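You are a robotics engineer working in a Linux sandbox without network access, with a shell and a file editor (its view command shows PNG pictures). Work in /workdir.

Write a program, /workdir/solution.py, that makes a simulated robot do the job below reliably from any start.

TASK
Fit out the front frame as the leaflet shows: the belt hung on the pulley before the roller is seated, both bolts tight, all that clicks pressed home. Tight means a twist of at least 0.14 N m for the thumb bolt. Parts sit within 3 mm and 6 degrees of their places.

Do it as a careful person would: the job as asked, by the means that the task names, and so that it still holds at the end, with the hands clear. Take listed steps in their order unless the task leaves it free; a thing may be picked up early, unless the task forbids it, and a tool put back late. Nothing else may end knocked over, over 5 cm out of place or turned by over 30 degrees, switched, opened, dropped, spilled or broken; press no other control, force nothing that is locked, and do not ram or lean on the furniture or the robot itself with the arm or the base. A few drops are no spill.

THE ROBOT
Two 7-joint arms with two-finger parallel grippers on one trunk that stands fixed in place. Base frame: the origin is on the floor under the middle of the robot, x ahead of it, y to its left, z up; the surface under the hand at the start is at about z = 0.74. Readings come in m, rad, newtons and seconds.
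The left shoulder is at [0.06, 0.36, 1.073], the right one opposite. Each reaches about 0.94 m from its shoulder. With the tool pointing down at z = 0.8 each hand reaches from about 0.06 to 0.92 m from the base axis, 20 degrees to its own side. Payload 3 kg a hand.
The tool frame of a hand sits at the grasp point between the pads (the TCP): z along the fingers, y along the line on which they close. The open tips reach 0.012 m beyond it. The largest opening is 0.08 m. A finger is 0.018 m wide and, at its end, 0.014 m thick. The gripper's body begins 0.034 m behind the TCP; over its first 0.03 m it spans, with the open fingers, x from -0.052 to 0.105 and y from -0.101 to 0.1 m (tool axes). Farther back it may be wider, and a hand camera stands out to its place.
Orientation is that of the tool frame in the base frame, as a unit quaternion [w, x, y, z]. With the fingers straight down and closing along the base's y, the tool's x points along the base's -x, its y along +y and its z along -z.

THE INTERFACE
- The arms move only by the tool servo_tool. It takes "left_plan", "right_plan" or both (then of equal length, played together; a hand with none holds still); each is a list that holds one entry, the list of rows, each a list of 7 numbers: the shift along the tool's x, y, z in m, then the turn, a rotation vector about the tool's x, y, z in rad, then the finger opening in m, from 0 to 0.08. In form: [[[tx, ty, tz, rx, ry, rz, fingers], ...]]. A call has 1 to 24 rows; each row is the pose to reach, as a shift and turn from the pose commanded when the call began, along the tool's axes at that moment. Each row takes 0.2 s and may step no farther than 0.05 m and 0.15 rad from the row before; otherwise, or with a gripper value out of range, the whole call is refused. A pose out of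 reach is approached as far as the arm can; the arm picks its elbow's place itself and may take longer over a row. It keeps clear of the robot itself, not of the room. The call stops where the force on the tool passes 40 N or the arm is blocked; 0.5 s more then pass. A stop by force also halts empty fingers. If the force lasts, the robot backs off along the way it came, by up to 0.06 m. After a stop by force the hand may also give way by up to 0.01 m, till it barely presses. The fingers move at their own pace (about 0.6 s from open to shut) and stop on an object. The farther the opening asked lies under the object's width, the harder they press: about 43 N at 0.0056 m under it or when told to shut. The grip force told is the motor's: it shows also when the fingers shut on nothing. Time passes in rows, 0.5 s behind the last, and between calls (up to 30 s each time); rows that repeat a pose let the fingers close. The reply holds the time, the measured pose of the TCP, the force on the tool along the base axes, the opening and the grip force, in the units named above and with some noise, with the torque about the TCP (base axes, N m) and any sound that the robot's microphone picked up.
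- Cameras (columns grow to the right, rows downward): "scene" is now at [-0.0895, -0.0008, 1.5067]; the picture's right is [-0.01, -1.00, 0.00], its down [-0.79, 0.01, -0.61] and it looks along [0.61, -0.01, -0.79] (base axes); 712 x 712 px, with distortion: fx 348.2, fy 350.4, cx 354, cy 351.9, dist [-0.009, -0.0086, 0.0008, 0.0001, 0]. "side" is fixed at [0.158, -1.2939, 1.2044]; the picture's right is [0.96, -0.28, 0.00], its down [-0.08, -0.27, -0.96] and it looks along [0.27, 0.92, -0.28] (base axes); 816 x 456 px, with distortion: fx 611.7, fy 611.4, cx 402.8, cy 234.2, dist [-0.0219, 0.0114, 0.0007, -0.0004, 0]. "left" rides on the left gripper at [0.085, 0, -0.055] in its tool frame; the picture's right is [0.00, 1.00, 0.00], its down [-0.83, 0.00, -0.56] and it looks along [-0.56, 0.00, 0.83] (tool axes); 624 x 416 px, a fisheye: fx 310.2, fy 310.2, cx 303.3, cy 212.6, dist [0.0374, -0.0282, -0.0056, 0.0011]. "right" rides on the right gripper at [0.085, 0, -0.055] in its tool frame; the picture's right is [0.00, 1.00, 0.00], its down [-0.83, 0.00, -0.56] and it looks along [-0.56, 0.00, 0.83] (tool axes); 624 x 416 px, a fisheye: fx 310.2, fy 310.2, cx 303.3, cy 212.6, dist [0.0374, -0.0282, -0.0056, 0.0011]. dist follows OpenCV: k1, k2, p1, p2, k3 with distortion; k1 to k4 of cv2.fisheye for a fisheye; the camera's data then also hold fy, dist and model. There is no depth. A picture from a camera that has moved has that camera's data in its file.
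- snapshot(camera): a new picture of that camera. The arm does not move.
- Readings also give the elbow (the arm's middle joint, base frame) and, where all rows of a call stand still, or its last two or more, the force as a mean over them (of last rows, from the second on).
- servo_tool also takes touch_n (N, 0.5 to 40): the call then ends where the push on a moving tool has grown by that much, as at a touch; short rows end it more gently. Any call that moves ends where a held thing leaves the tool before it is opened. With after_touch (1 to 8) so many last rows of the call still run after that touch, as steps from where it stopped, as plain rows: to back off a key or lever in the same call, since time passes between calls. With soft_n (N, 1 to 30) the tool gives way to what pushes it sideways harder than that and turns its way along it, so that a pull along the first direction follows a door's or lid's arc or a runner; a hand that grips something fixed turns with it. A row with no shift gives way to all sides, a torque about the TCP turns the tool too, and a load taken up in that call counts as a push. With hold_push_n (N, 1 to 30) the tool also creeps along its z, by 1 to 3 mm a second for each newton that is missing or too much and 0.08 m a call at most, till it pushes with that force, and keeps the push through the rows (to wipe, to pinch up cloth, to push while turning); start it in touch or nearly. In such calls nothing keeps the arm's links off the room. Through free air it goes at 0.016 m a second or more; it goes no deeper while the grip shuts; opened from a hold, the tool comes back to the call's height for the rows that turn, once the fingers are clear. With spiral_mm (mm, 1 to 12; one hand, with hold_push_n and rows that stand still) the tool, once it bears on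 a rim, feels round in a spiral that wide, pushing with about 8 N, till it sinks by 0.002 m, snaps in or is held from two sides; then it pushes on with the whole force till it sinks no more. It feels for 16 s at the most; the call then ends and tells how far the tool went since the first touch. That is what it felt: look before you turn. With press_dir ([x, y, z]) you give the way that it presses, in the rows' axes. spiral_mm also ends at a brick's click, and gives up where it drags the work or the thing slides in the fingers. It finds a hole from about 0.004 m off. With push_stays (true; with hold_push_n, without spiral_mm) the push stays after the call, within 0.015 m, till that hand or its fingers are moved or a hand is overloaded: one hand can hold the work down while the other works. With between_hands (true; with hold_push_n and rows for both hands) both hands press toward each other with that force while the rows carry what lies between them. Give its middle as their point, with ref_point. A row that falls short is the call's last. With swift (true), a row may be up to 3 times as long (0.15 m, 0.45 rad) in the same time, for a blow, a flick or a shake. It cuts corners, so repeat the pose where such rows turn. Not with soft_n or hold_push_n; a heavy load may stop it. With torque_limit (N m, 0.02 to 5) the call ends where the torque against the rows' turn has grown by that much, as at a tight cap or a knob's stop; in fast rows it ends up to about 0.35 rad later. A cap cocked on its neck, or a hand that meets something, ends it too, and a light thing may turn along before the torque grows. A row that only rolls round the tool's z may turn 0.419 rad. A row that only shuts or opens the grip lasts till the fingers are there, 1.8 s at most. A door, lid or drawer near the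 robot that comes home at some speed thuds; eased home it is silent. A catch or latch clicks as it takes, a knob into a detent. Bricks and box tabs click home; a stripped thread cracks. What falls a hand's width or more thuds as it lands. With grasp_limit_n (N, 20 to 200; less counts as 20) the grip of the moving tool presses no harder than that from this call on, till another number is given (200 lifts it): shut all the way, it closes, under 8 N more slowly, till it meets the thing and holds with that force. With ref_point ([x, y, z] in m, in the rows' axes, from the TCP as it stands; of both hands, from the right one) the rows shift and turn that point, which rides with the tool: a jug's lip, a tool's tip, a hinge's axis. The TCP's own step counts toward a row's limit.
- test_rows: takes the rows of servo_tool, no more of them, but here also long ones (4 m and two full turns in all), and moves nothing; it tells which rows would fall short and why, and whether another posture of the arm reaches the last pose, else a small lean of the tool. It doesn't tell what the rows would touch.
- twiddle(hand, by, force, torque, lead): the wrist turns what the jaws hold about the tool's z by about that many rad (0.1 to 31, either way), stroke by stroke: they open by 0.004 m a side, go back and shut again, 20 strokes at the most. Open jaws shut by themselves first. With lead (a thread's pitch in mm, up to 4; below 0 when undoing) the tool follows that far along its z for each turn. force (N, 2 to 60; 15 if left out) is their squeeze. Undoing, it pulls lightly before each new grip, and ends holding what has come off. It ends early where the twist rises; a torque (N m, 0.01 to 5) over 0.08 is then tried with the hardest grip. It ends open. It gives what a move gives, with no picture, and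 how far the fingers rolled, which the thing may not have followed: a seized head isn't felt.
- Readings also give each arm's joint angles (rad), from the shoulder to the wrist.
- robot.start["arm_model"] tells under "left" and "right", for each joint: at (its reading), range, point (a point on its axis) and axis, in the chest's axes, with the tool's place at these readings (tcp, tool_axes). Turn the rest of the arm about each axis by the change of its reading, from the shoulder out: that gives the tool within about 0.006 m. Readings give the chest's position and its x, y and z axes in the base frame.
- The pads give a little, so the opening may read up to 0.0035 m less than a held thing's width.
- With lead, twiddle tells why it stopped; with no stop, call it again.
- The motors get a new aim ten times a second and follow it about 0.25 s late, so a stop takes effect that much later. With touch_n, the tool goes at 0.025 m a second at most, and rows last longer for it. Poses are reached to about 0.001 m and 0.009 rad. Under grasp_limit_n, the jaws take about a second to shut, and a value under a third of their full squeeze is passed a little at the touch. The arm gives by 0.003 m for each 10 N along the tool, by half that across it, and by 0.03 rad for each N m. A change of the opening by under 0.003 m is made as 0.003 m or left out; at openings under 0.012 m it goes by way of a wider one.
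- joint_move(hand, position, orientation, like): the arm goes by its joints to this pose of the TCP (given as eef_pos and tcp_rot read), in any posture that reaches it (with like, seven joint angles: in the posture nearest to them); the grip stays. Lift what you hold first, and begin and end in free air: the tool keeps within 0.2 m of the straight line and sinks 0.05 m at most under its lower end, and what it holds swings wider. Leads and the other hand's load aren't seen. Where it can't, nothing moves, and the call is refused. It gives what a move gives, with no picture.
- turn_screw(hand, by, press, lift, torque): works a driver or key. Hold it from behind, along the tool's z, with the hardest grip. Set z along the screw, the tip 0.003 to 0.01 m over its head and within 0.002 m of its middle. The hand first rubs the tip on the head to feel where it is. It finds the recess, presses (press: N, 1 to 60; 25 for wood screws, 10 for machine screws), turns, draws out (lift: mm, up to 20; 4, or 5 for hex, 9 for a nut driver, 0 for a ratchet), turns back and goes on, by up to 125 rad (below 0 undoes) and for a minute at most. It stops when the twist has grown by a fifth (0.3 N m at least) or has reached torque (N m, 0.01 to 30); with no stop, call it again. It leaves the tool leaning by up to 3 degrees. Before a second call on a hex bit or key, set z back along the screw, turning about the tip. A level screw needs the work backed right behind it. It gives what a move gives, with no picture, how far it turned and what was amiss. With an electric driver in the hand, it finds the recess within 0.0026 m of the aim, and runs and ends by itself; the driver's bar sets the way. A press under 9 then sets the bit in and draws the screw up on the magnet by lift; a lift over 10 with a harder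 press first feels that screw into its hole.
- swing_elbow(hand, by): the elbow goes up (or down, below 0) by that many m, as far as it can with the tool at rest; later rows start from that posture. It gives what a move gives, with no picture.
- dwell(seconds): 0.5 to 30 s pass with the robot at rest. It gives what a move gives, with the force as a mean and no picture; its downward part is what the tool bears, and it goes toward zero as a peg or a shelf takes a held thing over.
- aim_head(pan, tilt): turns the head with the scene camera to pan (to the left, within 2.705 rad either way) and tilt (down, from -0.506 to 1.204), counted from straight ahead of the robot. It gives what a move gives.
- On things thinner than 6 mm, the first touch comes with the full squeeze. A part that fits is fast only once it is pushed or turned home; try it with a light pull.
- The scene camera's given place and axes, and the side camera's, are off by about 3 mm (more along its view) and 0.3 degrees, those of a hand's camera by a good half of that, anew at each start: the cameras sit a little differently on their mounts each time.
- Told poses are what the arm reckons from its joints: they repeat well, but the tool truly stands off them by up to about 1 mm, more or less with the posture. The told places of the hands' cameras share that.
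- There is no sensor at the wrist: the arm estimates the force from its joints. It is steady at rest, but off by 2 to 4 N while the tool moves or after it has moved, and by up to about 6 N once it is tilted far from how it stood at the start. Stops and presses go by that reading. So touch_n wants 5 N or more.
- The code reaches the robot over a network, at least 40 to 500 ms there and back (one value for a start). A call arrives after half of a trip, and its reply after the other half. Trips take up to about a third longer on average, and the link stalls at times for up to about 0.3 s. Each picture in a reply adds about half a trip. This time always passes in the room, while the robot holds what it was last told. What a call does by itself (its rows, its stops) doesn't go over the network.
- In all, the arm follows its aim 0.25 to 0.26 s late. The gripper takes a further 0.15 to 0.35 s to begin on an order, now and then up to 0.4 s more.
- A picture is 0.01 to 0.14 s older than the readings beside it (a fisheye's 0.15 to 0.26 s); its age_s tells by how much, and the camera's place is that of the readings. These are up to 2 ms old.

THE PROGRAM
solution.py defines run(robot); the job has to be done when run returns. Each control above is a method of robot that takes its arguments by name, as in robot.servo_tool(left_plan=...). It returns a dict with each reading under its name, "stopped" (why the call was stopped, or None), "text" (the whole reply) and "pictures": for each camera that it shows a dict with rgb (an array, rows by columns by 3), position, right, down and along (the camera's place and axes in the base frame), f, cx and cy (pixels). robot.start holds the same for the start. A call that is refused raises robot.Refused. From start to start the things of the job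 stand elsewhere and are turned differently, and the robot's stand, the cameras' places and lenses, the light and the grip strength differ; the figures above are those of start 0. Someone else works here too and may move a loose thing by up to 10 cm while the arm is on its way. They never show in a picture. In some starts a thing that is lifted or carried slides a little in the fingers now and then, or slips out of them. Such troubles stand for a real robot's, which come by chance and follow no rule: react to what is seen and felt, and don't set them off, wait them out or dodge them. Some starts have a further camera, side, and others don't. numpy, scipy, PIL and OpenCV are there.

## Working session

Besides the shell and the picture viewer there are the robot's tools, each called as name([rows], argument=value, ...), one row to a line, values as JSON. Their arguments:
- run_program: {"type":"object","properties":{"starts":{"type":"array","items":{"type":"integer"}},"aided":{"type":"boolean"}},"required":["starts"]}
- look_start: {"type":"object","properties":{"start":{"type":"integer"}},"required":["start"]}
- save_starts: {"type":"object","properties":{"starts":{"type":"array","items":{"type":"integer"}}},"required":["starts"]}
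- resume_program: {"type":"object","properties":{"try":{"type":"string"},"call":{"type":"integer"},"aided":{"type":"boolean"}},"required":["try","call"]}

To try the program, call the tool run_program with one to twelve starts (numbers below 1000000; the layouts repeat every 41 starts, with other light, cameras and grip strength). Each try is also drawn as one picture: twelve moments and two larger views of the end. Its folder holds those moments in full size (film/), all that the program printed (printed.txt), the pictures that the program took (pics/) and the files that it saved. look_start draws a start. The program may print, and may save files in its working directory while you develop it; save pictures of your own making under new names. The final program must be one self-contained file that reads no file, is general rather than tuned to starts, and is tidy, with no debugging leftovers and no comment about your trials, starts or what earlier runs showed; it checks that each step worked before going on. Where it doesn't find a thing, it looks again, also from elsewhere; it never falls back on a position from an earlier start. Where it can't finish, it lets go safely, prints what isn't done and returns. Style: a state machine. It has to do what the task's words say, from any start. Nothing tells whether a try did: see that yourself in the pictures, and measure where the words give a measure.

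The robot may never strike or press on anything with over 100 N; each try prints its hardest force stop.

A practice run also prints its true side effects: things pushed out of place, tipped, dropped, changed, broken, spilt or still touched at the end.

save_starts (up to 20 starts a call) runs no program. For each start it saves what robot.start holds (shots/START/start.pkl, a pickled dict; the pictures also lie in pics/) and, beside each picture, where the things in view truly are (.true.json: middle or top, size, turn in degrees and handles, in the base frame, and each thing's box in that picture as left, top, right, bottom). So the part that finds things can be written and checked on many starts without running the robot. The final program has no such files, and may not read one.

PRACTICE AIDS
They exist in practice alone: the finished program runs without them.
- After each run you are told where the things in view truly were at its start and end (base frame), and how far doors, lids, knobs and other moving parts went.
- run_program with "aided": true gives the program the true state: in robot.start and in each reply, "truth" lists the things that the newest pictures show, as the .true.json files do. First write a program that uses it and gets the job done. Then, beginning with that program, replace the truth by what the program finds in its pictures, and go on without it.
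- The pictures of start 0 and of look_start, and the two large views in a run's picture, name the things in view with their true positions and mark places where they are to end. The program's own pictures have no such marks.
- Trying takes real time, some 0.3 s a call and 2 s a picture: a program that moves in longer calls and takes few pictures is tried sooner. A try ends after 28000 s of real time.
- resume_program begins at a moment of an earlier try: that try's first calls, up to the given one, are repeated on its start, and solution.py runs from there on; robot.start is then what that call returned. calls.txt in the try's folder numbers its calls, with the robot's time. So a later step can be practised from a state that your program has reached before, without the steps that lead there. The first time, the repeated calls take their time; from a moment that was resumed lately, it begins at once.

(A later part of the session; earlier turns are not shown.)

```bash
cd /workdir/dev; cat src/50_plan.py
```

```text
# ------------------------------------------------------------------ choosing grasps

HOVER, LIFT, MOST_LEAN = 70 * MM, 25 * MM, 56 * DEG
OVER_ROLLER_END = tool_pose((0, -170 * MM, 144 * MM), 90 * DEG)
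LEANS = np.array([0, -10, 10, -20, 20, -30, 28, -40, 35, -48, 42]) * DEG
REGRASP = 20    # the cost of having to set a part down and take it again
SLIDES = np.array([-25, 25, -50, 50, -75, 75]) * MM
# How a hand may be off a loose part: turned about the vertical and about its own x, and shifted along its y.
SKEWS = np.r_[grid(ticks(45, 9), (0, -10, 10, -20, 20, -27, 27), 0),
              grid(ticks(45, 15), ticks(20, 10), (-28, -20, -10, 10, 20, 28))] * (DEG, DEG, MM)


@dataclass
class Access:
    """How a hand gets to a pose from above: the poses on the way back up, and how far the fingers are open."""
    cost: float = np.inf
    way: list = None
    opening: float = 0


@dataclass
class Transfer:
    """How a hand takes a piece and where it leaves it. The hold is the tool's pose in the piece's axes."""
    cost: float = np.inf
    hand: Hand = None
    piece: Piece = None
    hold: np.ndarray = None
    width: float = 0
    pick: Access = None
    goal: np.ndarray = None
    put: Access = None
    aside: bool = False
    hitches: int = 0

    @property
    def load(self):
        """Points of the piece in the tool's axes."""
        return apply(inverse(self.hold), self.piece.kind.shape.skin)


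@cache
def holds(kind):
    """The ways to hold a kind of part, as cost, hold and width, the handiest first."""
    found = []
    for (rank, grip), lean, back, high in itertools.product(enumerate(kind.grips), LEANS, (0, 5 * MM), (0, 1)):
        spare = grip.band[1] - grip.band[0] - 8 - 5 * abs(np.sin(lean))
        if (back and not lean) or (high and spare < 4) or ((lean or high) and kind in (ROLLER, BOLT)):
            continue
        height = (grip.band[0] + high * spare + 9 * (np.cos(lean) + abs(np.sin(lean)))) * MM
        hold = tool_pose((-np.sign(lean) * back, 0, height), 0, lean) @ pose(-3 * MM * Z)
        found.append((2 * rank + abs(lean) / (14 * DEG) + 400 * back + 4 * high,
                      pose(grip.balance * MM * Y, (grip.turn or 0) * DEG * Z) @ hold, grip.width * MM))
    return sorted(found, key=itemgetter(0))


def effort(hand, tool):
    """The cost of a pose for the arm alone."""
    strain = max(hand.strain(tool), hand.strain(shifted(tool, max(0.13 - tool[2, 3], 0) * Z)))
    turn = abs(hand.posture(tool)[-1] - hand.posture(hand.aim)[-1])
    failures = sum(distance_between(tool, T) < 40 * MM and angle_between(tool, T) < 16 * DEG for T in hand.failed_at)
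    if strain > 1 or failures > 1 or tool[2, 2] > -np.cos(MOST_LEAN):
        return np.inf
    return 10 * max(strain - 0.8, 0) + 0.3 * turn + 4 * failures


def way_up(hand, tool, opening, bodies, target=None):
    """The access to one pose. To get a target out from under something, the hand may first draw back or slide level."""
    best = Access()
    if room([tool], opening, bodies) < 1.2 * MM or (spare := arm_room(hand, tool, bodies)) < 0:
        return best
    ahead = unit(tool[:3, 0] * (1, 1, 0))
    for first in [0 * Z, -25 * MM * tool[:3, 2], *np.outer(SLIDES, ahead)] if target else [0 * Z]:
        count = round(np.linalg.norm(first) / (12.5 * MM))
        cost = (count and 2 + count / 2) + max(3 - spare / (12 * MM), 0)
        if cost >= best.cost:
            break
        leg = [2 * MM * Z + share * first for share in np.linspace(0, 1, 1 + count) if count]
        shifts = leg + [first + height * MM * Z for height in (6, 14, 24, 36, 50, 70, 95, 130)]
        poses, above = [shifted(tool, shift) for shift in shifts], shifted(tool, first + HOVER * Z)
        gap = room(poses, opening, bodies)
        if target and gap > 1.5 * MM:
            points = apply(target.pose, target.shape.skin[::3])
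            points = points[points[:, 2] > target.top - 8 * MM]
            gap = min(gap, gaps(points + np.array(shifts)[:, None], bodies, 5 * MM).min() + 2 * MM,
                      2 * room([tool, *poses[:-4]], opening, [target]))
            cost += 4 * hidden(apply(above, hand.lens[:3, 3]), points, bodies).mean() ** 2
        cost += max(6 - gap / MM, 0)
        if gap > 1.5 * MM and cost < best.cost:
            best = Access(cost, [tool, *poses[:len(leg):2], above], opening)
    return best


def best_access(hand, tools, openings, bodies, target=None, limit=np.inf):
    """The cheapest access to any of some poses, with the first of the openings that there is room for."""
    best = Access()
    options = [(effort(hand, tool) + 2 * rank, tool, opening) for tool in tools for rank, opening in enumerate(openings)]
    for cost, tool, opening in sorted(options, key=itemgetter(0)):
        if cost >= min(best.cost, limit):
            break
        access = way_up(hand, tool, opening, bodies, target)
        access.cost += cost
        best = min(best, access, key=attrgetter("cost"))
    return best


def put_access(hand, kind, tools, openings, bodies, limit=np.inf):
    """The cheapest access for setting a part down. It begins where the part is just clear of its seat."""
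    access = best_access(hand, tools, np.minimum(openings, FULL_OPENING), bodies, limit=limit)
    if access.way:
        access.way[-1] = shifted(access.way[0], (kind.rim - kind.let_go + 12) * MM * Z)
    return access


def plan_transfer(hands, piece, goal, bodies):
    """The cheapest way to bring a piece to a goal in one go."""
    best, kind = Transfer(), piece.kind
    for (cost, hold, width), hand in itertools.product(holds(kind), hands):
        pick = best_access(hand, [piece.pose @ turn @ hold for turn in kind.turns], [width + 12 * MM, width + 6 * MM],
                           bodies, Body(kind.shape, piece.pose), best.cost - cost)
        if cost + pick.cost < best.cost:
            put = put_access(hand, kind, [goal @ turn @ hold for turn in kind.turns], [width + 7 * MM, width + 4 * MM],
                             bodies, best.cost - cost - pick.cost)
            if cost + pick.cost + put.cost < best.cost:
                best = Transfer(cost + pick.cost + put.cost, hand, piece, hold, width, pick, put.way[0] @ inverse(hold), put)
    return best


def belt_way(goal, hold):
    """The tool's poses from where the belt is on the pulley back to where it is clear of the roller's end."""
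    tool = goal @ hold
    return [shifted(turned(tool, row[3] * DEG * Z, tool[:3, 3]), row[:3] * MM) for row in BELT_WAY[::-1] - BELT_WAY[-1]]


def plan_threading(hands, piece, roller, bodies):
    """A way to take the belt by its wall, slanting, so that a quarter turn stands it up in front of the pulley."""
    hold = tool_pose((48.2 * MM, 0, 14.5 * MM), 90 * DEG, -45 * DEG) @ pose(-3 * MM * Z)
    tools = [piece.pose @ roll @ turn @ hold for roll in BELT.rolls for turn in BELT.turns]
    goal, best = shifted(roller @ BELT_ON_PULLEY, BELT_WAY[-1, :3] * MM), Transfer()
    put = Access(0, belt_way(goal, hold), 9 * MM)
    for hand in (hand for hand in hands if hand.strain(goal @ hold) < 1):
        pick = best_access(hand, [tool for tool in tools if tool[2, 2] < -0.5], [20 * MM], bodies, Body(BELT.shape, piece.pose))
        best = min(best, Transfer(pick.cost, hand, piece, hold, 3 * MM, pick, goal, put), key=attrgetter("cost"))
    return best


def plan_rehanging(hands, piece, seat, bodies):
    """A way to take the belt by its two edges where it is round the roller, and to shift it into the groove."""
    alike, best = [roll @ turn for roll in BELT.rolls for turn in BELT.turns], Transfer()
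    goal = min((seat @ turn for turn in alike), key=lambda place: angle_between(place, piece.pose))
    for lean, hand, turn, yaw in itertools.product((15 * DEG, 45 * DEG, 75 * DEG), hands, alike, (0, np.pi)):
        pads = tool_pose((42 + 9 * (np.cos(lean) + np.sin(lean))) * MM * X, 0, -lean)
        hold = turn @ pose(BELT.shape.centre, -90 * DEG * X) @ pads @ pose(-3 * MM * Z, yaw * Z)
        cost = 4 * lean + 8 * (1 + (piece.pose @ hold)[2, 2]) + 2 * (hand.side == LEFT)
        pick = best_access(hand, [piece.pose @ hold], [24 * MM, 16 * MM], bodies, limit=best.cost - cost)
        if pick.way:
            tools = [tool for tool in goal @ np.array(BELT.turns) @ hold if angle_between(tool, pick.way[0]) < 70 * DEG]
            put = best_access(hand, tools, [18 * MM], bodies)
            if cost + pick.cost + put.cost < best.cost:
                best = Transfer(cost + pick.cost + put.cost, hand, piece, hold, 9 * MM, pick, put.way[0] @ inverse(hold), put)
    return best


def off_edge(points):
    """How far points are inside the table's edge."""
    return (TABLE.high - TABLE.centre - np.abs(points - TABLE.centre))[..., :2].min(-1)


def free_spots(hand, body, bodies):
    """Some places on the table with room for a part and for a hand around it, the more open and nearer ones first."""
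    spots, things = FLOOR[::3, 8:-8:3].reshape(-1, 3), [b for b in bodies if b.shape is not TABLE]
    low, high = (gaps(spots * (1, 1, 0) + height * MM * Z, things, 0.13) for height in (10, 70))
    merits = low + high + np.minimum(off_edge(spots), 0.12) - 0.12 * np.linalg.norm(spots - body.centre, axis=1)
    roomy, chosen = np.min([low, high, off_edge(spots) - 30 * MM], 0) > body.shape.radius + 20 * MM, []
    for spot in spots[roomy][np.argsort(-merits[roomy])]:
        if not spot[2] and all(np.linalg.norm(spot - other) > 50 * MM for other in chosen) and effort(hand, tool_pose(spot)) < 2:
            chosen.append(spot)
    return chosen[:10]


def clears_table(tools, openings):
    """Which of these poses keep the hand off the table, with a lean that the wrist can take."""
    fingers, rest = ((tools[:, 2, :3] @ shape.corners.T).min(1) + tools[:, 2, 3] for shape in gripper(0))
    return (fingers - np.abs(tools[:, 2, 1]) * openings / 2 > 2 * MM) & (rest > 5 * MM) & (tools[:, 2, 2] < -np.cos(MOST_LEAN))


@cache
def rests(kind):
    """Poses over the origin to leave a part in, with their costs: on a face, or leaning so little that it falls
    onto that face. Each quarter turn off upright means another regrasp."""
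    found, angles = [], np.arange(-360, 361, 3) * DEG
    for axis in X, Y:
        poses = [resting(kind.shape, pose(turn=angle * axis)) for angle in angles]
        heights = apply_each(poses, kind.shape.painted.centre[None])[:, 0, 2]
        peaks, faces = (argrelextrema(heights, compare, order=3)[0] for compare in (np.greater_equal, np.less))
        for face in faces[np.abs(angles[faces]) < 181 * DEG]:
            quarters = round(abs(angles[face]) / (90 * DEG))
            for brink in peaks[peaks < face].max(), peaks[peaks > face].min():
                steps = abs(brink - face)
                found += [(REGRASP * quarters + 12 * k / steps, poses[face + k * np.sign(brink - face)])
                          for k in range(1 if kind.stands and not quarters else 1 + min(round(0.55 * steps), 11))]
    return sorted(found, key=itemgetter(0))


def pad_contact(points, depths):
    """Where a pad that comes down y meets some points, which lie so deep inside its outline in mm, and the cost
    of that contact: the shorter and the nearer to the pad's edge, the higher."""
    level = points[:, 1].max()
    face = (points[:, 1] > level - 0.05 * MM) & (depths > 0.5)
    if not face.any() or depths[face].max() < 1.5:
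        return level, np.inf
    length = np.linalg.norm(np.ptp(points[face], axis=0)) / MM
    return level, max(14 - length, 0) / 1.5 + 1.5 * max(5 - depths[face].max(), 0)


@cache
def pinches(kind):
    """All ways to hold a part by two opposite faces: the holds, widths, costs and least costs of leaving it."""
    skin = np.concatenate([solid.skin(max(1.5 * MM, kind.shape.radius / 25)) for solid in kind.shape.massive])
    found = []
    for facing, lean in itertools.product((0 * Z, 90 * DEG * X, 90 * DEG * Z)[:2 + kind.ways_round], range(0, 360, 5)):
        middle = pose(kind.shape.painted.centre, facing) @ tool_pose(0 * Z, 0, lean * DEG)
        points = apply(inverse(middle), skin)
        for x in ticks(15, 3):
            strip = points[np.abs(points[:, 0] / MM - x) < 11]
            for z in range(-36, 7, 3):
                depths = 9 - np.abs(strip[:, ::2] / MM - (x, z)).max(1)
                near = depths > -2
                if near.any():
                    (high, one), (low, other) = (pad_contact(side * strip[near], depths[near]) for side in SIDES)
                    hold, cost = middle @ pose((x * MM, (high - low) / 2, (z - 3) * MM)), max(one, other)
                    found += [(hold, high + low, cost + np.hypot(x, z) / 15)] if cost < 12 and 10 * MM < high + low < 77 * MM else []
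    holds, widths, costs = map(np.array, zip(*found))
    leaving = np.min([np.where(clears_table(rest @ holds, widths), cost, np.inf) for cost, rest in rests(kind)], 0)
    order = np.argsort(costs + leaving)[:np.isfinite(leaving).sum()]
    return holds[order], widths[order], costs[order], leaving[order]


def can_be_righted(hands, kind, place, bodies):
    """Whether a hand can lean in over the top end of a part that lies on its side."""
    tool = tool_pose(apply(place, kind.shape.centre) + 10 * MM * Z, np.arctan2(place[1, 2], place[0, 2]), -42 * DEG)
    return any(best_access(hand, [tool], [FULL_OPENING / 2], bodies).cost < 5 for hand in hands)


def plan_rest(hands, transfer, body, bodies, limit=np.inf):
    """The transfer carried on to a free stand or a free spot on the table, where it leaves the piece as upright as it can."""
    hand, kind, hold, spots = transfer.hand, transfer.piece.kind, transfer.hold, free_spots(transfer.hand, body, bodies)
    possible = [(cost, rest) for cost, rest in rests(kind) if cost < limit and clears_table((rest @ hold)[None], transfer.width)]
    for cost, rest in possible[::2]:
        if kind.stands and tilt_of(rest) < 1 * DEG:
            stands = sorted(kind.stands, key=lambda stand: distance_between(stand, body.pose))
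            choices = ([stand @ turn for turn in kind.turns] for stand in stands if fits(kind, stand, bodies))
        else:
            choices = ([pose(spot, yaw * DEG * Z) @ rest for yaw in range(0, 360, 20)] for spot in spots)
        for goals in choices:
            if abs(rest[2, 2]) < 0.7:
                goals = [goal for goal in goals if can_be_righted(hands, kind, goal, bodies)]
            put = put_access(hand, kind, [goal @ hold for goal in goals], [transfer.width + 12 * MM], bodies)
            if put.way:
                return replace(transfer, cost=transfer.cost + cost, goal=put.way[0] @ inverse(hold), put=put, aside=True)
    return Transfer()


def seems_free(tools, openings, bodies):
    """A quick check of many poses, each with its opening: at which the hand seems to keep off the bodies."""
    free = np.ones(len(tools), bool)
    for every, (shape, gap, travel) in itertools.product((37, 5), zip(gripper(0), (1.5 * MM, 4.5 * MM), (0.5, 0))):
        if free.any():
            points = shape.skin[::every]
            outward = travel * np.sign(points[:, 1:2]) * tools[free, None, :3, 1] * openings[free, None, None]
            free[free] = gaps(apply_each(tools[free], points) + outward, bodies, 5 * MM).min(1) > gap
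    return free


def loose_grasps(kind, place, bodies):
    """Grasps of a part that there seems to be room for, the most promising first, as: cost with and without the
    leaving, tool pose, hold, width and the opening needed. They may be askew, since the fingers draw the part in."""
    holds, widths, costs, leaving = pinches(kind)
    options, alike = [], np.array([place @ turn @ roll for turn in kind.turns for roll in kind.rolls[::3]])
    rises = np.einsum("aj,hjk->hak", alike[:, 2, :3], holds[:, :3, :3])
    which, way = np.nonzero((rises[..., 2] < -0.5) & (np.abs(rises[..., 1]) < 0.6))
    pads = alike[way] @ holds[which] @ pose(3 * MM * Z)
    distinct = np.unique(np.round(pads / MM + 0.123), axis=0, return_index=True)[1]
    for yaw, tip, off in SKEWS[(SKEWS[:, 0] == 0) | (not kind.spins(place))]:
        some = distinct[::1 + len(distinct) // 1200] if yaw or tip or off else distinct
        tools, k = pads[some], which[some]
        tools[:, :3, :3] = pose(turn=yaw * Z)[:3, :3] @ tools[:, :3, :3]
        tools, wide = tools @ pose(off * Y, tip * X) @ pose(-3 * MM * Z), widths[k] + np.abs([yaw, tip, off]) @ (16 * MM, 8 * MM, 2)
        cost = costs[k] + 3 * (1 + tools[:, 2, 2]) + np.abs([yaw / (7 * DEG), tip / (2 * DEG), off / (5 * MM)]).sum()
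        able = clears_table(tools, wide + 6 * MM) & (wide < FULL_OPENING - 3 * MM)
        options.append([column[able] for column in (cost, tools, k, wide)])
    cost, tools, k, wide = map(np.concatenate, zip(*options))
    for batch in np.array_split(np.argsort(cost + leaving[k]), 1 + len(k) // 500):
        for i in batch[seems_free(tools[batch], np.minimum(wide[batch] + 6 * MM, FULL_OPENING), bodies)]:
            yield cost[i] + leaving[k[i]], cost[i], tools[i], holds[k[i]], widths[k[i]], wide[i]


def plan_aside(hands, piece, bodies):
    """A way to bring a piece that has fallen over or is hard to get at to where it stands free and more upright."""
    body, best, tries = Body(piece.kind.shape, piece.pose), Transfer(), Counter()
    for promise, cost, tool, hold, width, wide in loose_grasps(piece.kind, piece.pose, bodies):
        if promise > best.cost - 2 or tries.total() > 1500:
            break
        attitude = tuple(np.round(5 * tool[:3, 1:3]).flat)
        if tries[attitude] < 3 and room([hold], width + 5 * MM, [Body(body.shape, ORIGIN)]) > 1.7 * MM:
            tries[attitude] += 1
            openings = [w for w in np.minimum(wide + np.array([12, 6]) * MM, FULL_OPENING) if room([tool], w, [body]) > 1 * MM]
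            for hand in hands:
                pick = best_access(hand, [tool], openings, bodies, body, best.cost - promise)
                if promise + pick.cost < best.cost - 1:
                    taken = Transfer(cost + pick.cost, hand, piece, hold, width, pick)
                    best = min(best, plan_rest(hands, taken, body, bodies, best.cost - taken.cost), key=attrgetter("cost"))
                    tries[attitude] += 30
    return best


def plan_belt(hands, piece, roller, bodies):
    """A way to thread the belt on, or else to bring it to a spot from which that can be done."""
    best = plan_threading(hands, piece, roller, bodies)
    for spot in free_spots(hands[-1], Body(BELT.shape, piece.pose), bodies):
        if not best.hand and plan_threading(hands, replace(piece, pose=pose(spot)), roller, bodies).cost < 6:
            best = replace(plan_transfer(hands, piece, pose(spot), bodies), aside=True)
    return best


def plan_return(hands, roller, bodies):
    """A way to lay the roller back on its cradle. The hand leans one way to take it and the other way to leave it,
    so as to turn its flats toward level. Before it lifts, it draws the roller to where that has most room to rise."""
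    def headroom(T):
        rising = apply(T, ROLLER.shape.skin) + np.outer((15, 30, 45), MM * Z)[:, None]
        return gaps(rising, bodies, 8 * MM).min() - 0.1 * np.linalg.norm(apply(T - roller.pose, ROLLER.shape.corners), axis=1).max()

    (_, plumb, width), best, most = holds(ROLLER)[0], Transfer(), 24 * DEG
    roll = np.arctan2(-roller.pose[2, 0], roller.pose[2, 2])
    clear = max((shifted(turned(roller.pose, yaw * DEG * Z, roller.pose[:3, 3]), x * MM * X)
                 for x, yaw in grid(ticks(10, 2), ticks(3, 1))), key=headroom)
    for hand, lean, yaw in itertools.product(hands, ticks(most, most / 3), (0, np.pi)):
        hold, left = pose(turn=(lean - roll) * Y) @ plumb @ pose(turn=yaw * Z), roll - lean - np.clip(roll - lean, -most, most)
        goal = CRADLE @ pose(turn=left * Y)
        pick = best_access(hand, [roller.pose @ hold], [width + 30 * MM, width + 16 * MM], bodies)
        put = put_access(hand, ROLLER, [goal @ hold], [width + 7 * MM], bodies)
        cost = pick.cost + put.cost + 20 * abs(left) + abs(lean)
        if cost < best.cost:
            pick.way[1:] = [shifted(clear @ hold, height * Z) for height in (3 * MM, HOVER)]
            best = Transfer(cost, hand, roller, hold, width, pick, goal, put, aside=True)
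    return best


def plan_step(hands, bench, piece, seat, slack=0.0):
    """The next transfer on a piece's way to its seat: straight there if that can be done, or else to a better place
    first. What is in the way is moved: a loose part aside, the roller along its cradle and back again for the belt.
    Only where nothing else helps, the hand keeps a little less distance from things."""
    def plan_among(bodies):
        bodies = [Body(body.shape, body.pose, slack * (body.shape is not TABLE)) for body in bodies]
        direct = plan_transfer(hands, piece, shifted(seat, piece.kind.let_go * MM * Z), bodies)
        return direct if direct.hand else plan_aside(hands, piece, bodies)

    def slide_to(place):
        return replace(plan_transfer(hands, roller, place, bench.bodies(roller)), aside=True)

    roller = bench.roller
    if not (roller.fitted or in_line(roller.pose, CRADLE) or in_line(roller.pose, ROLLER_SEAT)):
        return plan_return(hands, roller, bench.bodies(roller))
    if piece.kind is BELT:
        if round_roller(piece.pose, roller.pose) or roller.fitted:
            return plan_rehanging(hands, piece, seat, bench.bodies(piece))
        if distance_between(roller.pose, CRADLE) > 3 * MM:
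            return slide_to(CRADLE)
        return plan_belt(hands, piece, roller.pose, bench.bodies(piece))
    best, away = plan_among(bench.bodies(piece)), shifted(CRADLE, -np.sign(piece.pose[1, 3]) * ROLLER_PLAY * Y)
    if best.cost < 12 or best.hand and not best.aside or piece is roller:
        return best
    if in_line(roller.pose, CRADLE) and plan_among([*bench.bodies(piece, roller), Body(ROLLER.shape, away)]).cost < best.cost - 3:
        return slide_to(away)
    for other in bench.loose if not best.hand else ():
        if other is not piece and other.kind not in (BELT, ROLLER) and distance_between(other.pose, piece.pose) < 0.1:
            if plan_among(bench.bodies(piece, other)).hand:
                best = min(best, plan_aside(hands, other, bench.bodies(other)), key=attrgetter("cost"))
    return best if best.hand or slack else plan_step(hands, bench, piece, seat, 1.2 * MM)


def press_access(hand, point, bodies):
    """The cheapest access that sets the tips of the shut fingers on a point."""
    for lean in LEANS:
        tools = [tool_pose(point, yaw, lean) @ at_mm(-9 * np.sign(lean), 0, -12) for yaw in np.arange(0, 360, 15) * DEG]
        access = best_access(hand, tools, [0], bodies)
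        if access.way:
            return access
    raise Hindered("no room to press it home")
```

```bash
cd /workdir/dev; cat src/40_hand.py src/45_bench.py
```

```text
# ------------------------------------------------------------------ arms

DOWN = pose(turn=np.pi * Y)
FULL_OPENING = 80 * MM
FAST, CARRY, SLOW, CREEP = 45 * MM, 30 * MM, 10 * MM, 2 * MM    # the longest row of a move
TOUCH, FIRM_PUSH, HARD_PUSH = 8, 27, 35    # N


class Hindered(Exception):
    """Something did not go as it was meant to."""


def tool_pose(place, yaw=0.0, lean=0.0):
    """The tool pointing down, then leaning so that the fingers point ahead, then turned by yaw."""
    return pose(place, yaw * Z) @ pose(turn=-lean * Y) @ DOWN


class Hand:
    """One arm with its gripper and its camera. Poses are in the bench axes unless they are called told."""

    def __init__(self, robot, side, readings, bench):
        self.robot, self.side, self.readings = robot, side, readings
        self.name = "left" if side == LEFT else "right"
        self.told_shoulder = np.add(readings["chest position"], readings["arm_model"][self.name]["point"][0])
        self.told_aim, self.arrivals, self.opening = self.told, 1, FULL_OPENING
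        self.failed_at, self.way_out, self.clicked, self.cramped = [], [], False, False
        self.easy_joints = self.joints
        self.field = View(readings["pictures"][self.name])
        self.field.blind(gripper(80)[0].solids, self.told)
        self.lens = inverse(self.told) @ self.field.told
        self.expect(bench)

    def expect(self, bench):
        """Start from a rough pose of the bench, which the hand's own pictures then refine."""
        self.base, self.camera = inverse(bench), Camera(bench, spread_of((1.5, 1.5, 3), 0.2))

    @property
    def told(self):
        w, x, y, z = self.readings[self.name + "_tcp_rot"]
        return pose(self.readings[self.name + "_eef_pos"], Rotation.from_quat([x, y, z, w]).as_rotvec())

    @property
    def pose(self):
        return self.base @ self.told

    @property
    def aim(self):
        """The pose last commanded, from which the next rows count."""
        return self.base @ self.told_aim

    @property
    def shoulder(self):
        return apply(self.base, self.told_shoulder)

    @property
    def width(self):
        return self.readings[self.name + "_width"]

    @property
    def torque(self):
        """The torque on the tool about the vertical."""
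        return self.readings[self.name + "_wrist_torque"][2]

    @property
    def joints(self):
        return list(self.readings[self.name + "_joint angles"])

    @property
    def rest(self):
        """Where the hand waits, high up on its own side."""
        return tool_pose(self.shoulder + (0.44, 0.28 * self.side, 0.07))

    def posture(self, T):
        """A pose as the arm sees it: bearing, distance and height from the shoulder, then the tool's swing
        off plumb and its yaw, both counted from that bearing."""
        x, y, z = T[:3, 3] - self.shoulder
        bearing = np.arctan2(y, x)
        facing = pose(turn=-bearing * Z) @ T
        tilt = swing(-Z, facing[:3, 2])
        level = pose(turn=-tilt) @ facing @ DOWN
        middle = -45 * DEG * self.side
        yaw = (np.arctan2(level[1, 0], level[0, 0]) - middle + np.pi) % (2 * np.pi) - np.pi + middle
        return np.r_[bearing, np.hypot(x, y), z, tilt, yaw]

    def between(self, A, B, shares):
        """Poses on the way from A to B, curving round the shoulder and turning as the wrist allows."""
        start, end = self.posture(A), self.posture(B)
        return [pose(self.shoulder, p[0] * Z) @ pose((p[1], 0, p[2]), p[3:6]) @ pose(turn=p[6] * Z) @ DOWN
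                for p in start + np.outer(shares, end - start)]

    def limbs(self, T):
        """Where the wrist's joints and the forearm may be with the tool at a pose, as the elbow swings either way."""
        flange = apply(T, -0.207 * Z)
        ahead = unit((flange - self.shoulder) * (1, 1, 0))
        left = unit(np.cross(ahead, T[:3, 2]))
        back, forearm = np.cross(left, T[:3, 2]), 0.04 * Z - 0.09 * ahead
        cos, sin = np.array([[1, 0.7, 0.7], [0, 0.7, -0.7]])[..., None]
        wrists, hinges = flange + 0.088 * (cos * back + sin * left), cos * left - sin * back
        return np.vstack([flange, wrists, wrists + 0.085 * hinges, wrists + 0.06 * hinges + forearm, wrists + 2 * forearm,
                          apply(T, -0.26 * Z)])

    def strain(self, T):
        """How near a pose takes the arm to the ends of its stretch and of its wrist's turn: 1 at an end."""
        flange, wrist = self.limbs(T)[:2] - self.shoulder
        bearing, *_, yaw = self.posture(T)
        turn = yaw + bearing - np.arctan2(flange[1], flange[0]) + 45 * DEG * self.side
        return max(abs(np.linalg.norm(wrist) - 0.465) / 0.24, abs(turn) / (150 * DEG))

    def plan(self, poses, openings=None):
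        """Rows for these poses. Their rotation vectors run on without a jump past half a turn."""
        rows, last = [], np.zeros(3)
        for step, opening in zip(inverse(self.aim) @ np.array(poses), openings or itertools.repeat(self.opening)):
            turn = rotvec(step)
            last = min(turn, turn - 2 * np.pi * unit(turn), key=lambda way: np.linalg.norm(way - last))
            rows.append(np.r_[step[:3, 3], last, opening].tolist())
        return {self.name + "_plan": [rows]}

    def reaches(self, targets):
        """Whether the arm can pass through all these poses in turn."""
        legs, poses = list(itertools.pairwise([self.aim, *targets])), []
        lengths = np.array([np.linalg.norm(self.posture(A) - self.posture(B)) for A, B in legs])
        for (A, B), count in zip(legs, 1 + lengths // max(0.3, lengths.sum() / (24 - len(legs)))):
            poses += self.between(A, B, np.arange(1, count + 1) / count)
        try:
            return "short" not in self.robot.test_rows(**self.plan(poses))["text"]
        except self.robot.Refused:
            return False

    def rule_out(self, tool):
        """Avoid a pose from now on, like one at which the hand has failed twice."""
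        self.failed_at += [tool, tool]

    def call(self, control, **arguments):
        reply = getattr(self.robot, control)(**arguments)
        self.readings.update(reply)
        self.clicked |= any(line.startswith("heard") and ("snap" in line or "click" in line) for line in reply["text"].splitlines())
        return reply

    def glide(self, A, B, pace):
        """Row poses from A to B that set off and arrive gently."""
        marks = self.between(A, B, np.linspace(0, 1, 9))
        rows = 8 * max(max(distance_between(a, b) / pace, angle_between(a, b) / 0.135) for a, b in zip(marks, marks[1:]))
        steps = np.convolve(np.ones(1 + int(rows)), np.ones(3 if pace > SLOW and rows > 1 else 2))
        return self.between(A, B, np.cumsum(steps) / steps.sum())

    def forget_aim(self):
        """After the arm has moved by itself, only its reading tells what is commanded."""
        self.told_aim, self.arrivals = self.told, 0

    def follow(self, poses, openings=None, **options):
        """Play row poses until they end or the robot stops them. Returns why it stopped, if it did."""
        for first in range(0, len(poses), 22):
            rows = poses[first:first + 22]
            reply = self.call("servo_tool", **self.plan(rows + 2 * rows[-1:], openings), **options)
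            start, self.told_aim = self.told_aim, inverse(self.base) @ rows[-1]
            if "on the row's line" in reply["text"]:
                way, gone = (T[:3, 3] - start[:3, 3] for T in (self.told_aim, self.told))
                self.told_aim = blend(start, self.told_aim, gone @ way / max(way @ way, 1e-9))
            elif "measured one" in reply["text"]:
                self.forget_aim()
            elif "out of reach" in reply["text"]:
                self.forget_aim()
                self.cramped = True
                return "the arm fell short"
            if reply["stopped"]:
                self.cramped |= "blocked" in reply["stopped"]
                return reply["stopped"]
        return None

    def through(self, targets, pace):
        return [T for A, B in zip((self.aim, *targets), targets) for T in self.glide(A, B, pace)]

    def move(self, *targets, pace=FAST):
        """Go through free air. Each arrival also refines what is known of the commanded pose."""
        stopped = self.follow(self.through(targets, pace))
        miss = max(distance_between(self.aim, self.pose) / (8 * MM), angle_between(self.aim, self.pose) / (3 * DEG))
        if stopped or miss > (1 if self.arrivals else 2.5):
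            self.forget_aim()
            raise Hindered(stopped or "the arm did not arrive")
        self.arrivals += 1
        self.told_aim = blend(self.told_aim, self.told, max(1 / self.arrivals, 0.2))

    def enter(self, way, pace):
        """Feel along a way from its last pose to its first. Returns whether something was met."""
        self.way_out = way
        return self.feel(*way[::-1], pace=pace)

    def back_out(self):
        """Leave a tight place, from wherever on the way in the hand has got to."""
        way, self.way_out = self.way_out, []
        if way:
            left = distance_between(self.aim, way[-1]) - 1 * MM
            self.move(*[T for T in way[:-1] if distance_between(T, way[-1]) < left], way[-1], pace=SLOW)

    def retire(self, way):
        """Follow a way to rest, or else at least rise as high, and there go back to the arm's easy posture."""
        try:
            self.move(*way)
        except Hindered:
            self.move(shifted(self.aim, (self.rest - self.aim)[2, 3] * Z))
        told, self.cramped = inverse(self.base) @ self.rest, False
        if np.abs(np.subtract(self.joints, self.easy_joints)).max() > 0.4:
            self.call("joint_move", hand=self.name, position=told[:3, 3].tolist(), like=self.easy_joints,
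                      orientation=np.roll(Rotation.from_matrix(told[:3, :3]).as_quat(), 1).tolist())
            self.forget_aim()

    def feel(self, *targets, newtons=TOUCH, pace=CREEP):
        """Go through the targets until the push has grown by so much. Returns whether it has."""
        stopped = self.follow(self.through(targets, pace), touch_n=newtons)
        if stopped and "the force on the tool" not in stopped:
            raise Hindered(stopped)
        return bool(stopped)

    def feel_round(self, radius_mm):
        """Bear down lightly and circle until what is held sinks in. Returns whether it has."""
        reply = self.call("servo_tool", **self.plan([self.aim] * 8), hold_push_n=12, spiral_mm=radius_mm,
                          press_dir=(-self.aim[2, :3]).tolist())
        self.forget_aim()
        return bool(reply["stopped"])

    def push_down(self, newtons):
        """Push until the force has grown by so much or the arm has given way too far, and ease off."""
        if not self.feel(shifted(self.aim, -26 * MM * Z), newtons=newtons, pace=1.31 * MM):
            self.follow(self.through([shifted(self.aim, (self.pose - self.aim)[2, 3] * Z)], SLOW))

    def wind(self, end, sweep):
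        """Turn what stands between the fingers by two strokes that finish at a pose, the second one gently.
        Returns the twist that it bears at last, which the arm is rid of as the fingers open."""
        if distance_between(self.aim, end) + angle_between(self.aim, end) > 1e-4:
            self.follow(self.through([end], SLOW))
        back, forth, gently = [0.25, 0.5, 0.75, 1], [1, 0.75, 0.5, 0.25, 0], [1, 0.73, 0.46, 0.26, 0.14, 0.07, 0.03, 0]
        poses = [end @ pose(turn=-share * sweep * Z) for share in back + forth + [0] + back + gently]
        stopped = self.follow(poses, 4 * [self.opening] + 5 * [0] + 5 * [self.opening] + 10 * [0])
        loaded = self.torque
        self.set_fingers(self.opening)
        note("  twist", loaded - self.torque)  #DBG
        return 0 if stopped else loaded - self.torque

    def set_fingers(self, opening):
        """Open or close, and wait for it. Soft things give at first, which ends the wait early."""
        self.opening = np.clip(opening, 0, FULL_OPENING)
        if self.follow([self.aim] * 4):
            self.follow([self.aim] * 4)

    def grips(self, width):
        """Whether the fingers bear on something that is at least about this wide."""
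        return self.width > max(width - 5.5 * MM, 0.6 * MM) and self.readings[self.name + "_finger_force"] > 1.5

    def look(self, others):
        """A picture whose place is taken from the frame's edges in it."""
        view = View(self.call("snapshot", camera=self.name)["pictures"][self.name])
        view.blind(gripper(round(self.width / MM))[0].solids, view.told @ inverse(self.lens @ self.camera.mount))
        self.base = self.camera.register(view, others)
        return view


# ------------------------------------------------------------------ what is known of the bench

@dataclass(eq=False)
class Piece:
    """One part. It has no pose while it is in a hand or not found."""
    kind: Kind
    pose: np.ndarray = None
    fitted: bool = False
    last: np.ndarray = None     # where it was last known
    fell: bool = False
    sought: bool = False


class Bench:
    """The things on the table, and ways for a hand among them."""

    def __init__(self):
        self.fixtures = [Body(shape, ORIGIN) for shape in (FRAME, STANDS, NEXT_JOB, TABLE)]
        self.belt, self.roller = Piece(BELT), Piece(ROLLER)
        self.pieces = [Piece(kind) for kind, _ in STEPS if kind not in (BELT, ROLLER)] + [self.belt, self.roller]

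    @property
    def found(self):
        return self.fixtures[-1].shape is LEAFLET_STAND

    def bodies(self, *but):
        return self.fixtures + [Body(p.kind.shape, p.pose) for p in self.pieces if p.pose is not None and p not in but]

    def look(self, hand, held=()):
        bodies = [*self.bodies(), *held]
        view = hand.look(bodies[1:])
        table = FLOOR[::2, ::2].reshape(-1, 3) * (1, 1, 0) + 2 * MM * Z
        view.balance(table[view.shows(table, bodies)])
        return view

    @property
    def missing(self):
        return [piece for piece in self.pieces if piece.pose is None and not piece.fitted]

    @property
    def loose(self):
        return [piece for piece in self.pieces if piece.pose is not None and not piece.fitted]

    def lose(self, piece):
        piece.last, piece.pose, piece.fell, piece.sought = piece.pose, None, False, False
        if piece is self.roller and self.belt.pose is not None and round_roller(self.belt.pose, piece.last):
            self.lose(self.belt)

    def lay(self, piece, place):
        piece.pose = place
        if piece is self.roller and self.belt.fitted:
            self.belt.pose = hanging_belt(place)

    def discover(self, views, least):
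        """Give the missing pieces that should be upright the best matches that the views hold for them."""
        def standing():
            return [piece for piece in self.missing if not piece.fell and (piece.last is None or tilt_of(piece.last) < 20 * DEG)]

        for piece in standing():
            for stand in (stand for stand in piece.kind.stands if fits(piece.kind, stand, self.bodies())):
                match = locate(piece.kind, stand, views, self.bodies(), 3 * MM)
                note("  stand", piece.kind.name, p6(match.pose), match.score, match.share)  #DBG
                if piece.pose is None and match.score > least - 0.35 and match.share > 0.25:
                    piece.pose = match.pose
        while standing():
            wanted, matches = Counter(piece.kind for piece in standing()), []
            for kind, count in wanted.items():
                for match in candidates(kind, views, self.bodies()):
                    matches.append((match, kind))
                    count -= match.score > CLEAR_MATCH
                    if not count:
                        break
            for match, kind in sorted(matches, key=lambda found: -found[0].score):
                piece = next((piece for piece in standing() if piece.kind is kind), None)
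                note("  match", kind.name, p6(match.pose), match.score, match.share, piece is not None) if match.score > 0.6 else 0  #DBG
                if piece and match.score > least and match.share > 0.25 and fits(kind, match.pose, self.bodies()):
                    piece.pose = match.pose
            if len(standing()) == wanted.total():
                break

    def follow_up(self, views, point):
        """Match again the loose pieces near a point, since what has fallen there may have pushed them."""
        for piece in self.loose:
            if not piece.kind.stands and level_distance(piece.pose, pose(point)) < 50 * MM + piece.kind.shape.radius:
                match = locate(piece.kind, piece.pose, views, self.bodies(piece), 5 * MM)
                if match.score > FAIR_MATCH and match.share > 0.5 and tilt_of(piece.pose) < 20 * DEG:
                    piece.pose = match.pose

    def review(self, view, but=None):
        """Forget the places of loose pieces that are no longer there."""
        for piece in self.loose:
            if piece is not but and np.linalg.norm(piece.pose[:3, 3] - view.eye) < SIGHT_RANGE:
                sights = sights_of(Body(piece.kind.shape, piece.pose), [view], self.bodies(piece), piece.kind.colour)
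                steps = ticks(3 * MM, 1 * MM)
                match = judged(sights, best_shift(sights, piece.pose, grid(steps, steps, 0))[0])
                note("  review", piece.kind.name, p6(piece.pose), match.score, match.share) if match.share > 0.6 and match.score < 0.9 else 0  #DBG
                if match.share > 0.6 and match.score < NO_MATCH:
                    self.lose(piece)


class Hunt:
    """One search for the missing pieces: the views so far, and how much each spot is still worth a look."""

    MOST_LOOKS = 14

    def __init__(self, bench):
        self.bench, self.views, self.followed = bench, [], []
        self.spots = FLOOR[1::3, 1::3].reshape(-1, 3) + 12 * MM * Z
        self.worth = np.full(len(self.spots), 0.01)
        for piece in bench.missing:
            piece.sought = True
            self.worth += self.odds(piece, self.spots)
        self.worth /= self.worth.sum()

    @staticmethod
    def odds(piece, spots):
        if piece.last is None:
            return np.where(spots[..., 0] < 0.24, 1, 0.2) * (spots[..., 2] < 20 * MM)
        return np.exp(-(np.linalg.norm((spots - apply(piece.last, piece.kind.shape.painted.centre))[..., :2], axis=-1) / 0.12) ** 2)

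    @property
    def over(self):
        return not self.bench.missing or len(self.views) == self.MOST_LOOKS

    def take(self, view):
        self.views.append(view)
        self.bench.review(view)
        near = np.linalg.norm(self.spots - view.eye, axis=1) < SIGHT_RANGE
        self.worth[near & view.shows(self.spots, self.bench.bodies())] *= 0.15
        note("  search", len(self.views), self.worth.sum(), [p.kind.name for p in self.bench.missing][:5])  #DBG
        if self.worth.sum() < 0.2:
            self.bench.discover(self.views, FAIR_MATCH if len(self.views) > 4 else CLEAR_MATCH)

    def next_lead(self):
        """A missing piece and the place most worth a close look for it, if there is one. A cue that has misled counts less."""
        leads = []
        for piece in self.bench.missing:
            if self.worth.sum() < 0.3 and (piece.last is not None or len(self.views) > self.MOST_LOOKS / 2):
                followed = [(cue, point) for kind, cue, point in self.followed if kind is piece.kind]
                for clarity, cue, point in likely_points(piece.kind, self.views, self.bench.bodies()):
                    clarity *= 0.5 + 0.5 * self.odds(piece, point)
                    if clarity > 0.8 / (1 + len(self.views)) and all(np.linalg.norm(point - old) > 20 * MM for _, old in followed):
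                        leads.append((clarity * 0.85 ** sum(old is cue for old, _ in followed), piece, cue, point))
        note("  leads", [(round(float(s), 2), (p / MM).round().tolist()) for s, *_, p in sorted(leads, key=itemgetter(0))[::-1][:3]])  #DBG
        if not leads:
            return None
        _, piece, cue, point = max(leads, key=itemgetter(0))
        self.followed.append((piece.kind, cue, point))
        return piece, point


def room(poses, opening, bodies, load=()):
    """The least gap that the hand and what it holds keep from the bodies at these poses. That of the hand's
    body counts a third."""
    fingers, rest = gripper(round(opening / MM))
    near = gaps(apply_each(poses, np.vstack([fingers.skin, *load])), bodies, 12 * MM)
    return min(near.min(), gaps(apply_each(poses, rest.skin), bodies, 36 * MM).min() / 3)


def arm_room(hand, tool, bodies):
    """The least gap that the wrist and the forearm keep from the bodies."""
    return gaps(hand.limbs(tool), bodies, 100 * MM).min() - 58 * MM


def route(hand, start, end, bodies, load=()):
    """Poses that lead from start to end, like a string drawn taut over what lies between them."""
    def least_lift(T):
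        for lift in np.arange(0, 0.36, 0.02):
            if room([shifted(T, lift * Z)], hand.opening, bodies, load) > 10 * MM and arm_room(hand, shifted(T, lift * Z), bodies) > 0:
                return lift
        raise Hindered("no free way for the hand")

    count = 2 + int(distance_between(start, end) / (20 * MM) + angle_between(start, end) / (12 * DEG))
    marks = hand.between(start, end, np.linspace(0, 1, count))
    lifts, bends = maximum_filter1d([least_lift(T) for T in marks], 3), [0]
    while bends[-1] < count - 1:
        k = bends[-1]
        bends.append(max(range(k + 1, count), key=lambda j: (lifts[j] - lifts[k] - 2 * MM) / (j - k)))
    return [*[shifted(marks[k], lifts[k] * Z) for k in bends if lifts[k]], end]


def lookouts(hands, spots, worth, bodies):
    """Hands and tool poses to look from, first those that would show the most worth of the spots."""
    options = []
    for eye in grid(np.arange(-0.33, 0.3, 0.1), ticks(0.45, 0.1125), 0.25):
        open_to = np.linalg.norm(spots - eye, axis=1) < SIGHT_RANGE
        open_to[open_to] = ~hidden(eye, spots[open_to], bodies)
        for hand, yaw, lean in itertools.product(hands, np.arange(0, 360, 45) * DEG, (0, -25 * DEG)):
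            tool = tool_pose(eye, yaw, lean) @ pose(-hand.lens[:3, 3])
            if open_to.any() and eye[1] * hand.side > -0.15 and hand.strain(tool) < 0.92:
                hand.field.pose = tool @ hand.lens
                gain = worth[open_to] @ hand.field.shows(spots[open_to], [])
                effort = np.linalg.norm(hand.posture(tool) - hand.posture(hand.aim))
                options.append((gain / (1 + 0.1 * effort), hand, tool))
    return [option[1:] for option in sorted(options, key=itemgetter(0), reverse=True)]


def close_ups(hands, point, size, views, bodies):
    """Hands and tool poses for a close look at a point, first those that add the most to the views so far."""
    around, options = point + grid((-8, 8), (-8, 8), (0, 8)) * MM, []
    for hand, yaw, lean, away in itertools.product(hands, np.arange(0, 360, 20) * DEG, (-12 * DEG, 10 * DEG), (0.13, 0.19)):
        away += min(size, 0.1)
        tool = tool_pose(point, yaw, lean) @ pose(-apply(hand.lens, away * Z))
        if hand.strain(tool) < 0.95:
            eye = apply(tool, hand.lens[:3, 3])
            novelty = min([np.linalg.norm(unit(eye - point) - unit(view.eye - point)) for view in views], default=1 - lean)
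            effort = distance_between(tool, hand.aim) + 0.1 * angle_between(tool, hand.aim)
            options.append(((1.1 - hidden(eye, around, bodies).mean()) * novelty / away / (2 + effort), hand, tool))
    return [option[1:] for option in sorted(options, key=itemgetter(0), reverse=True)]
```

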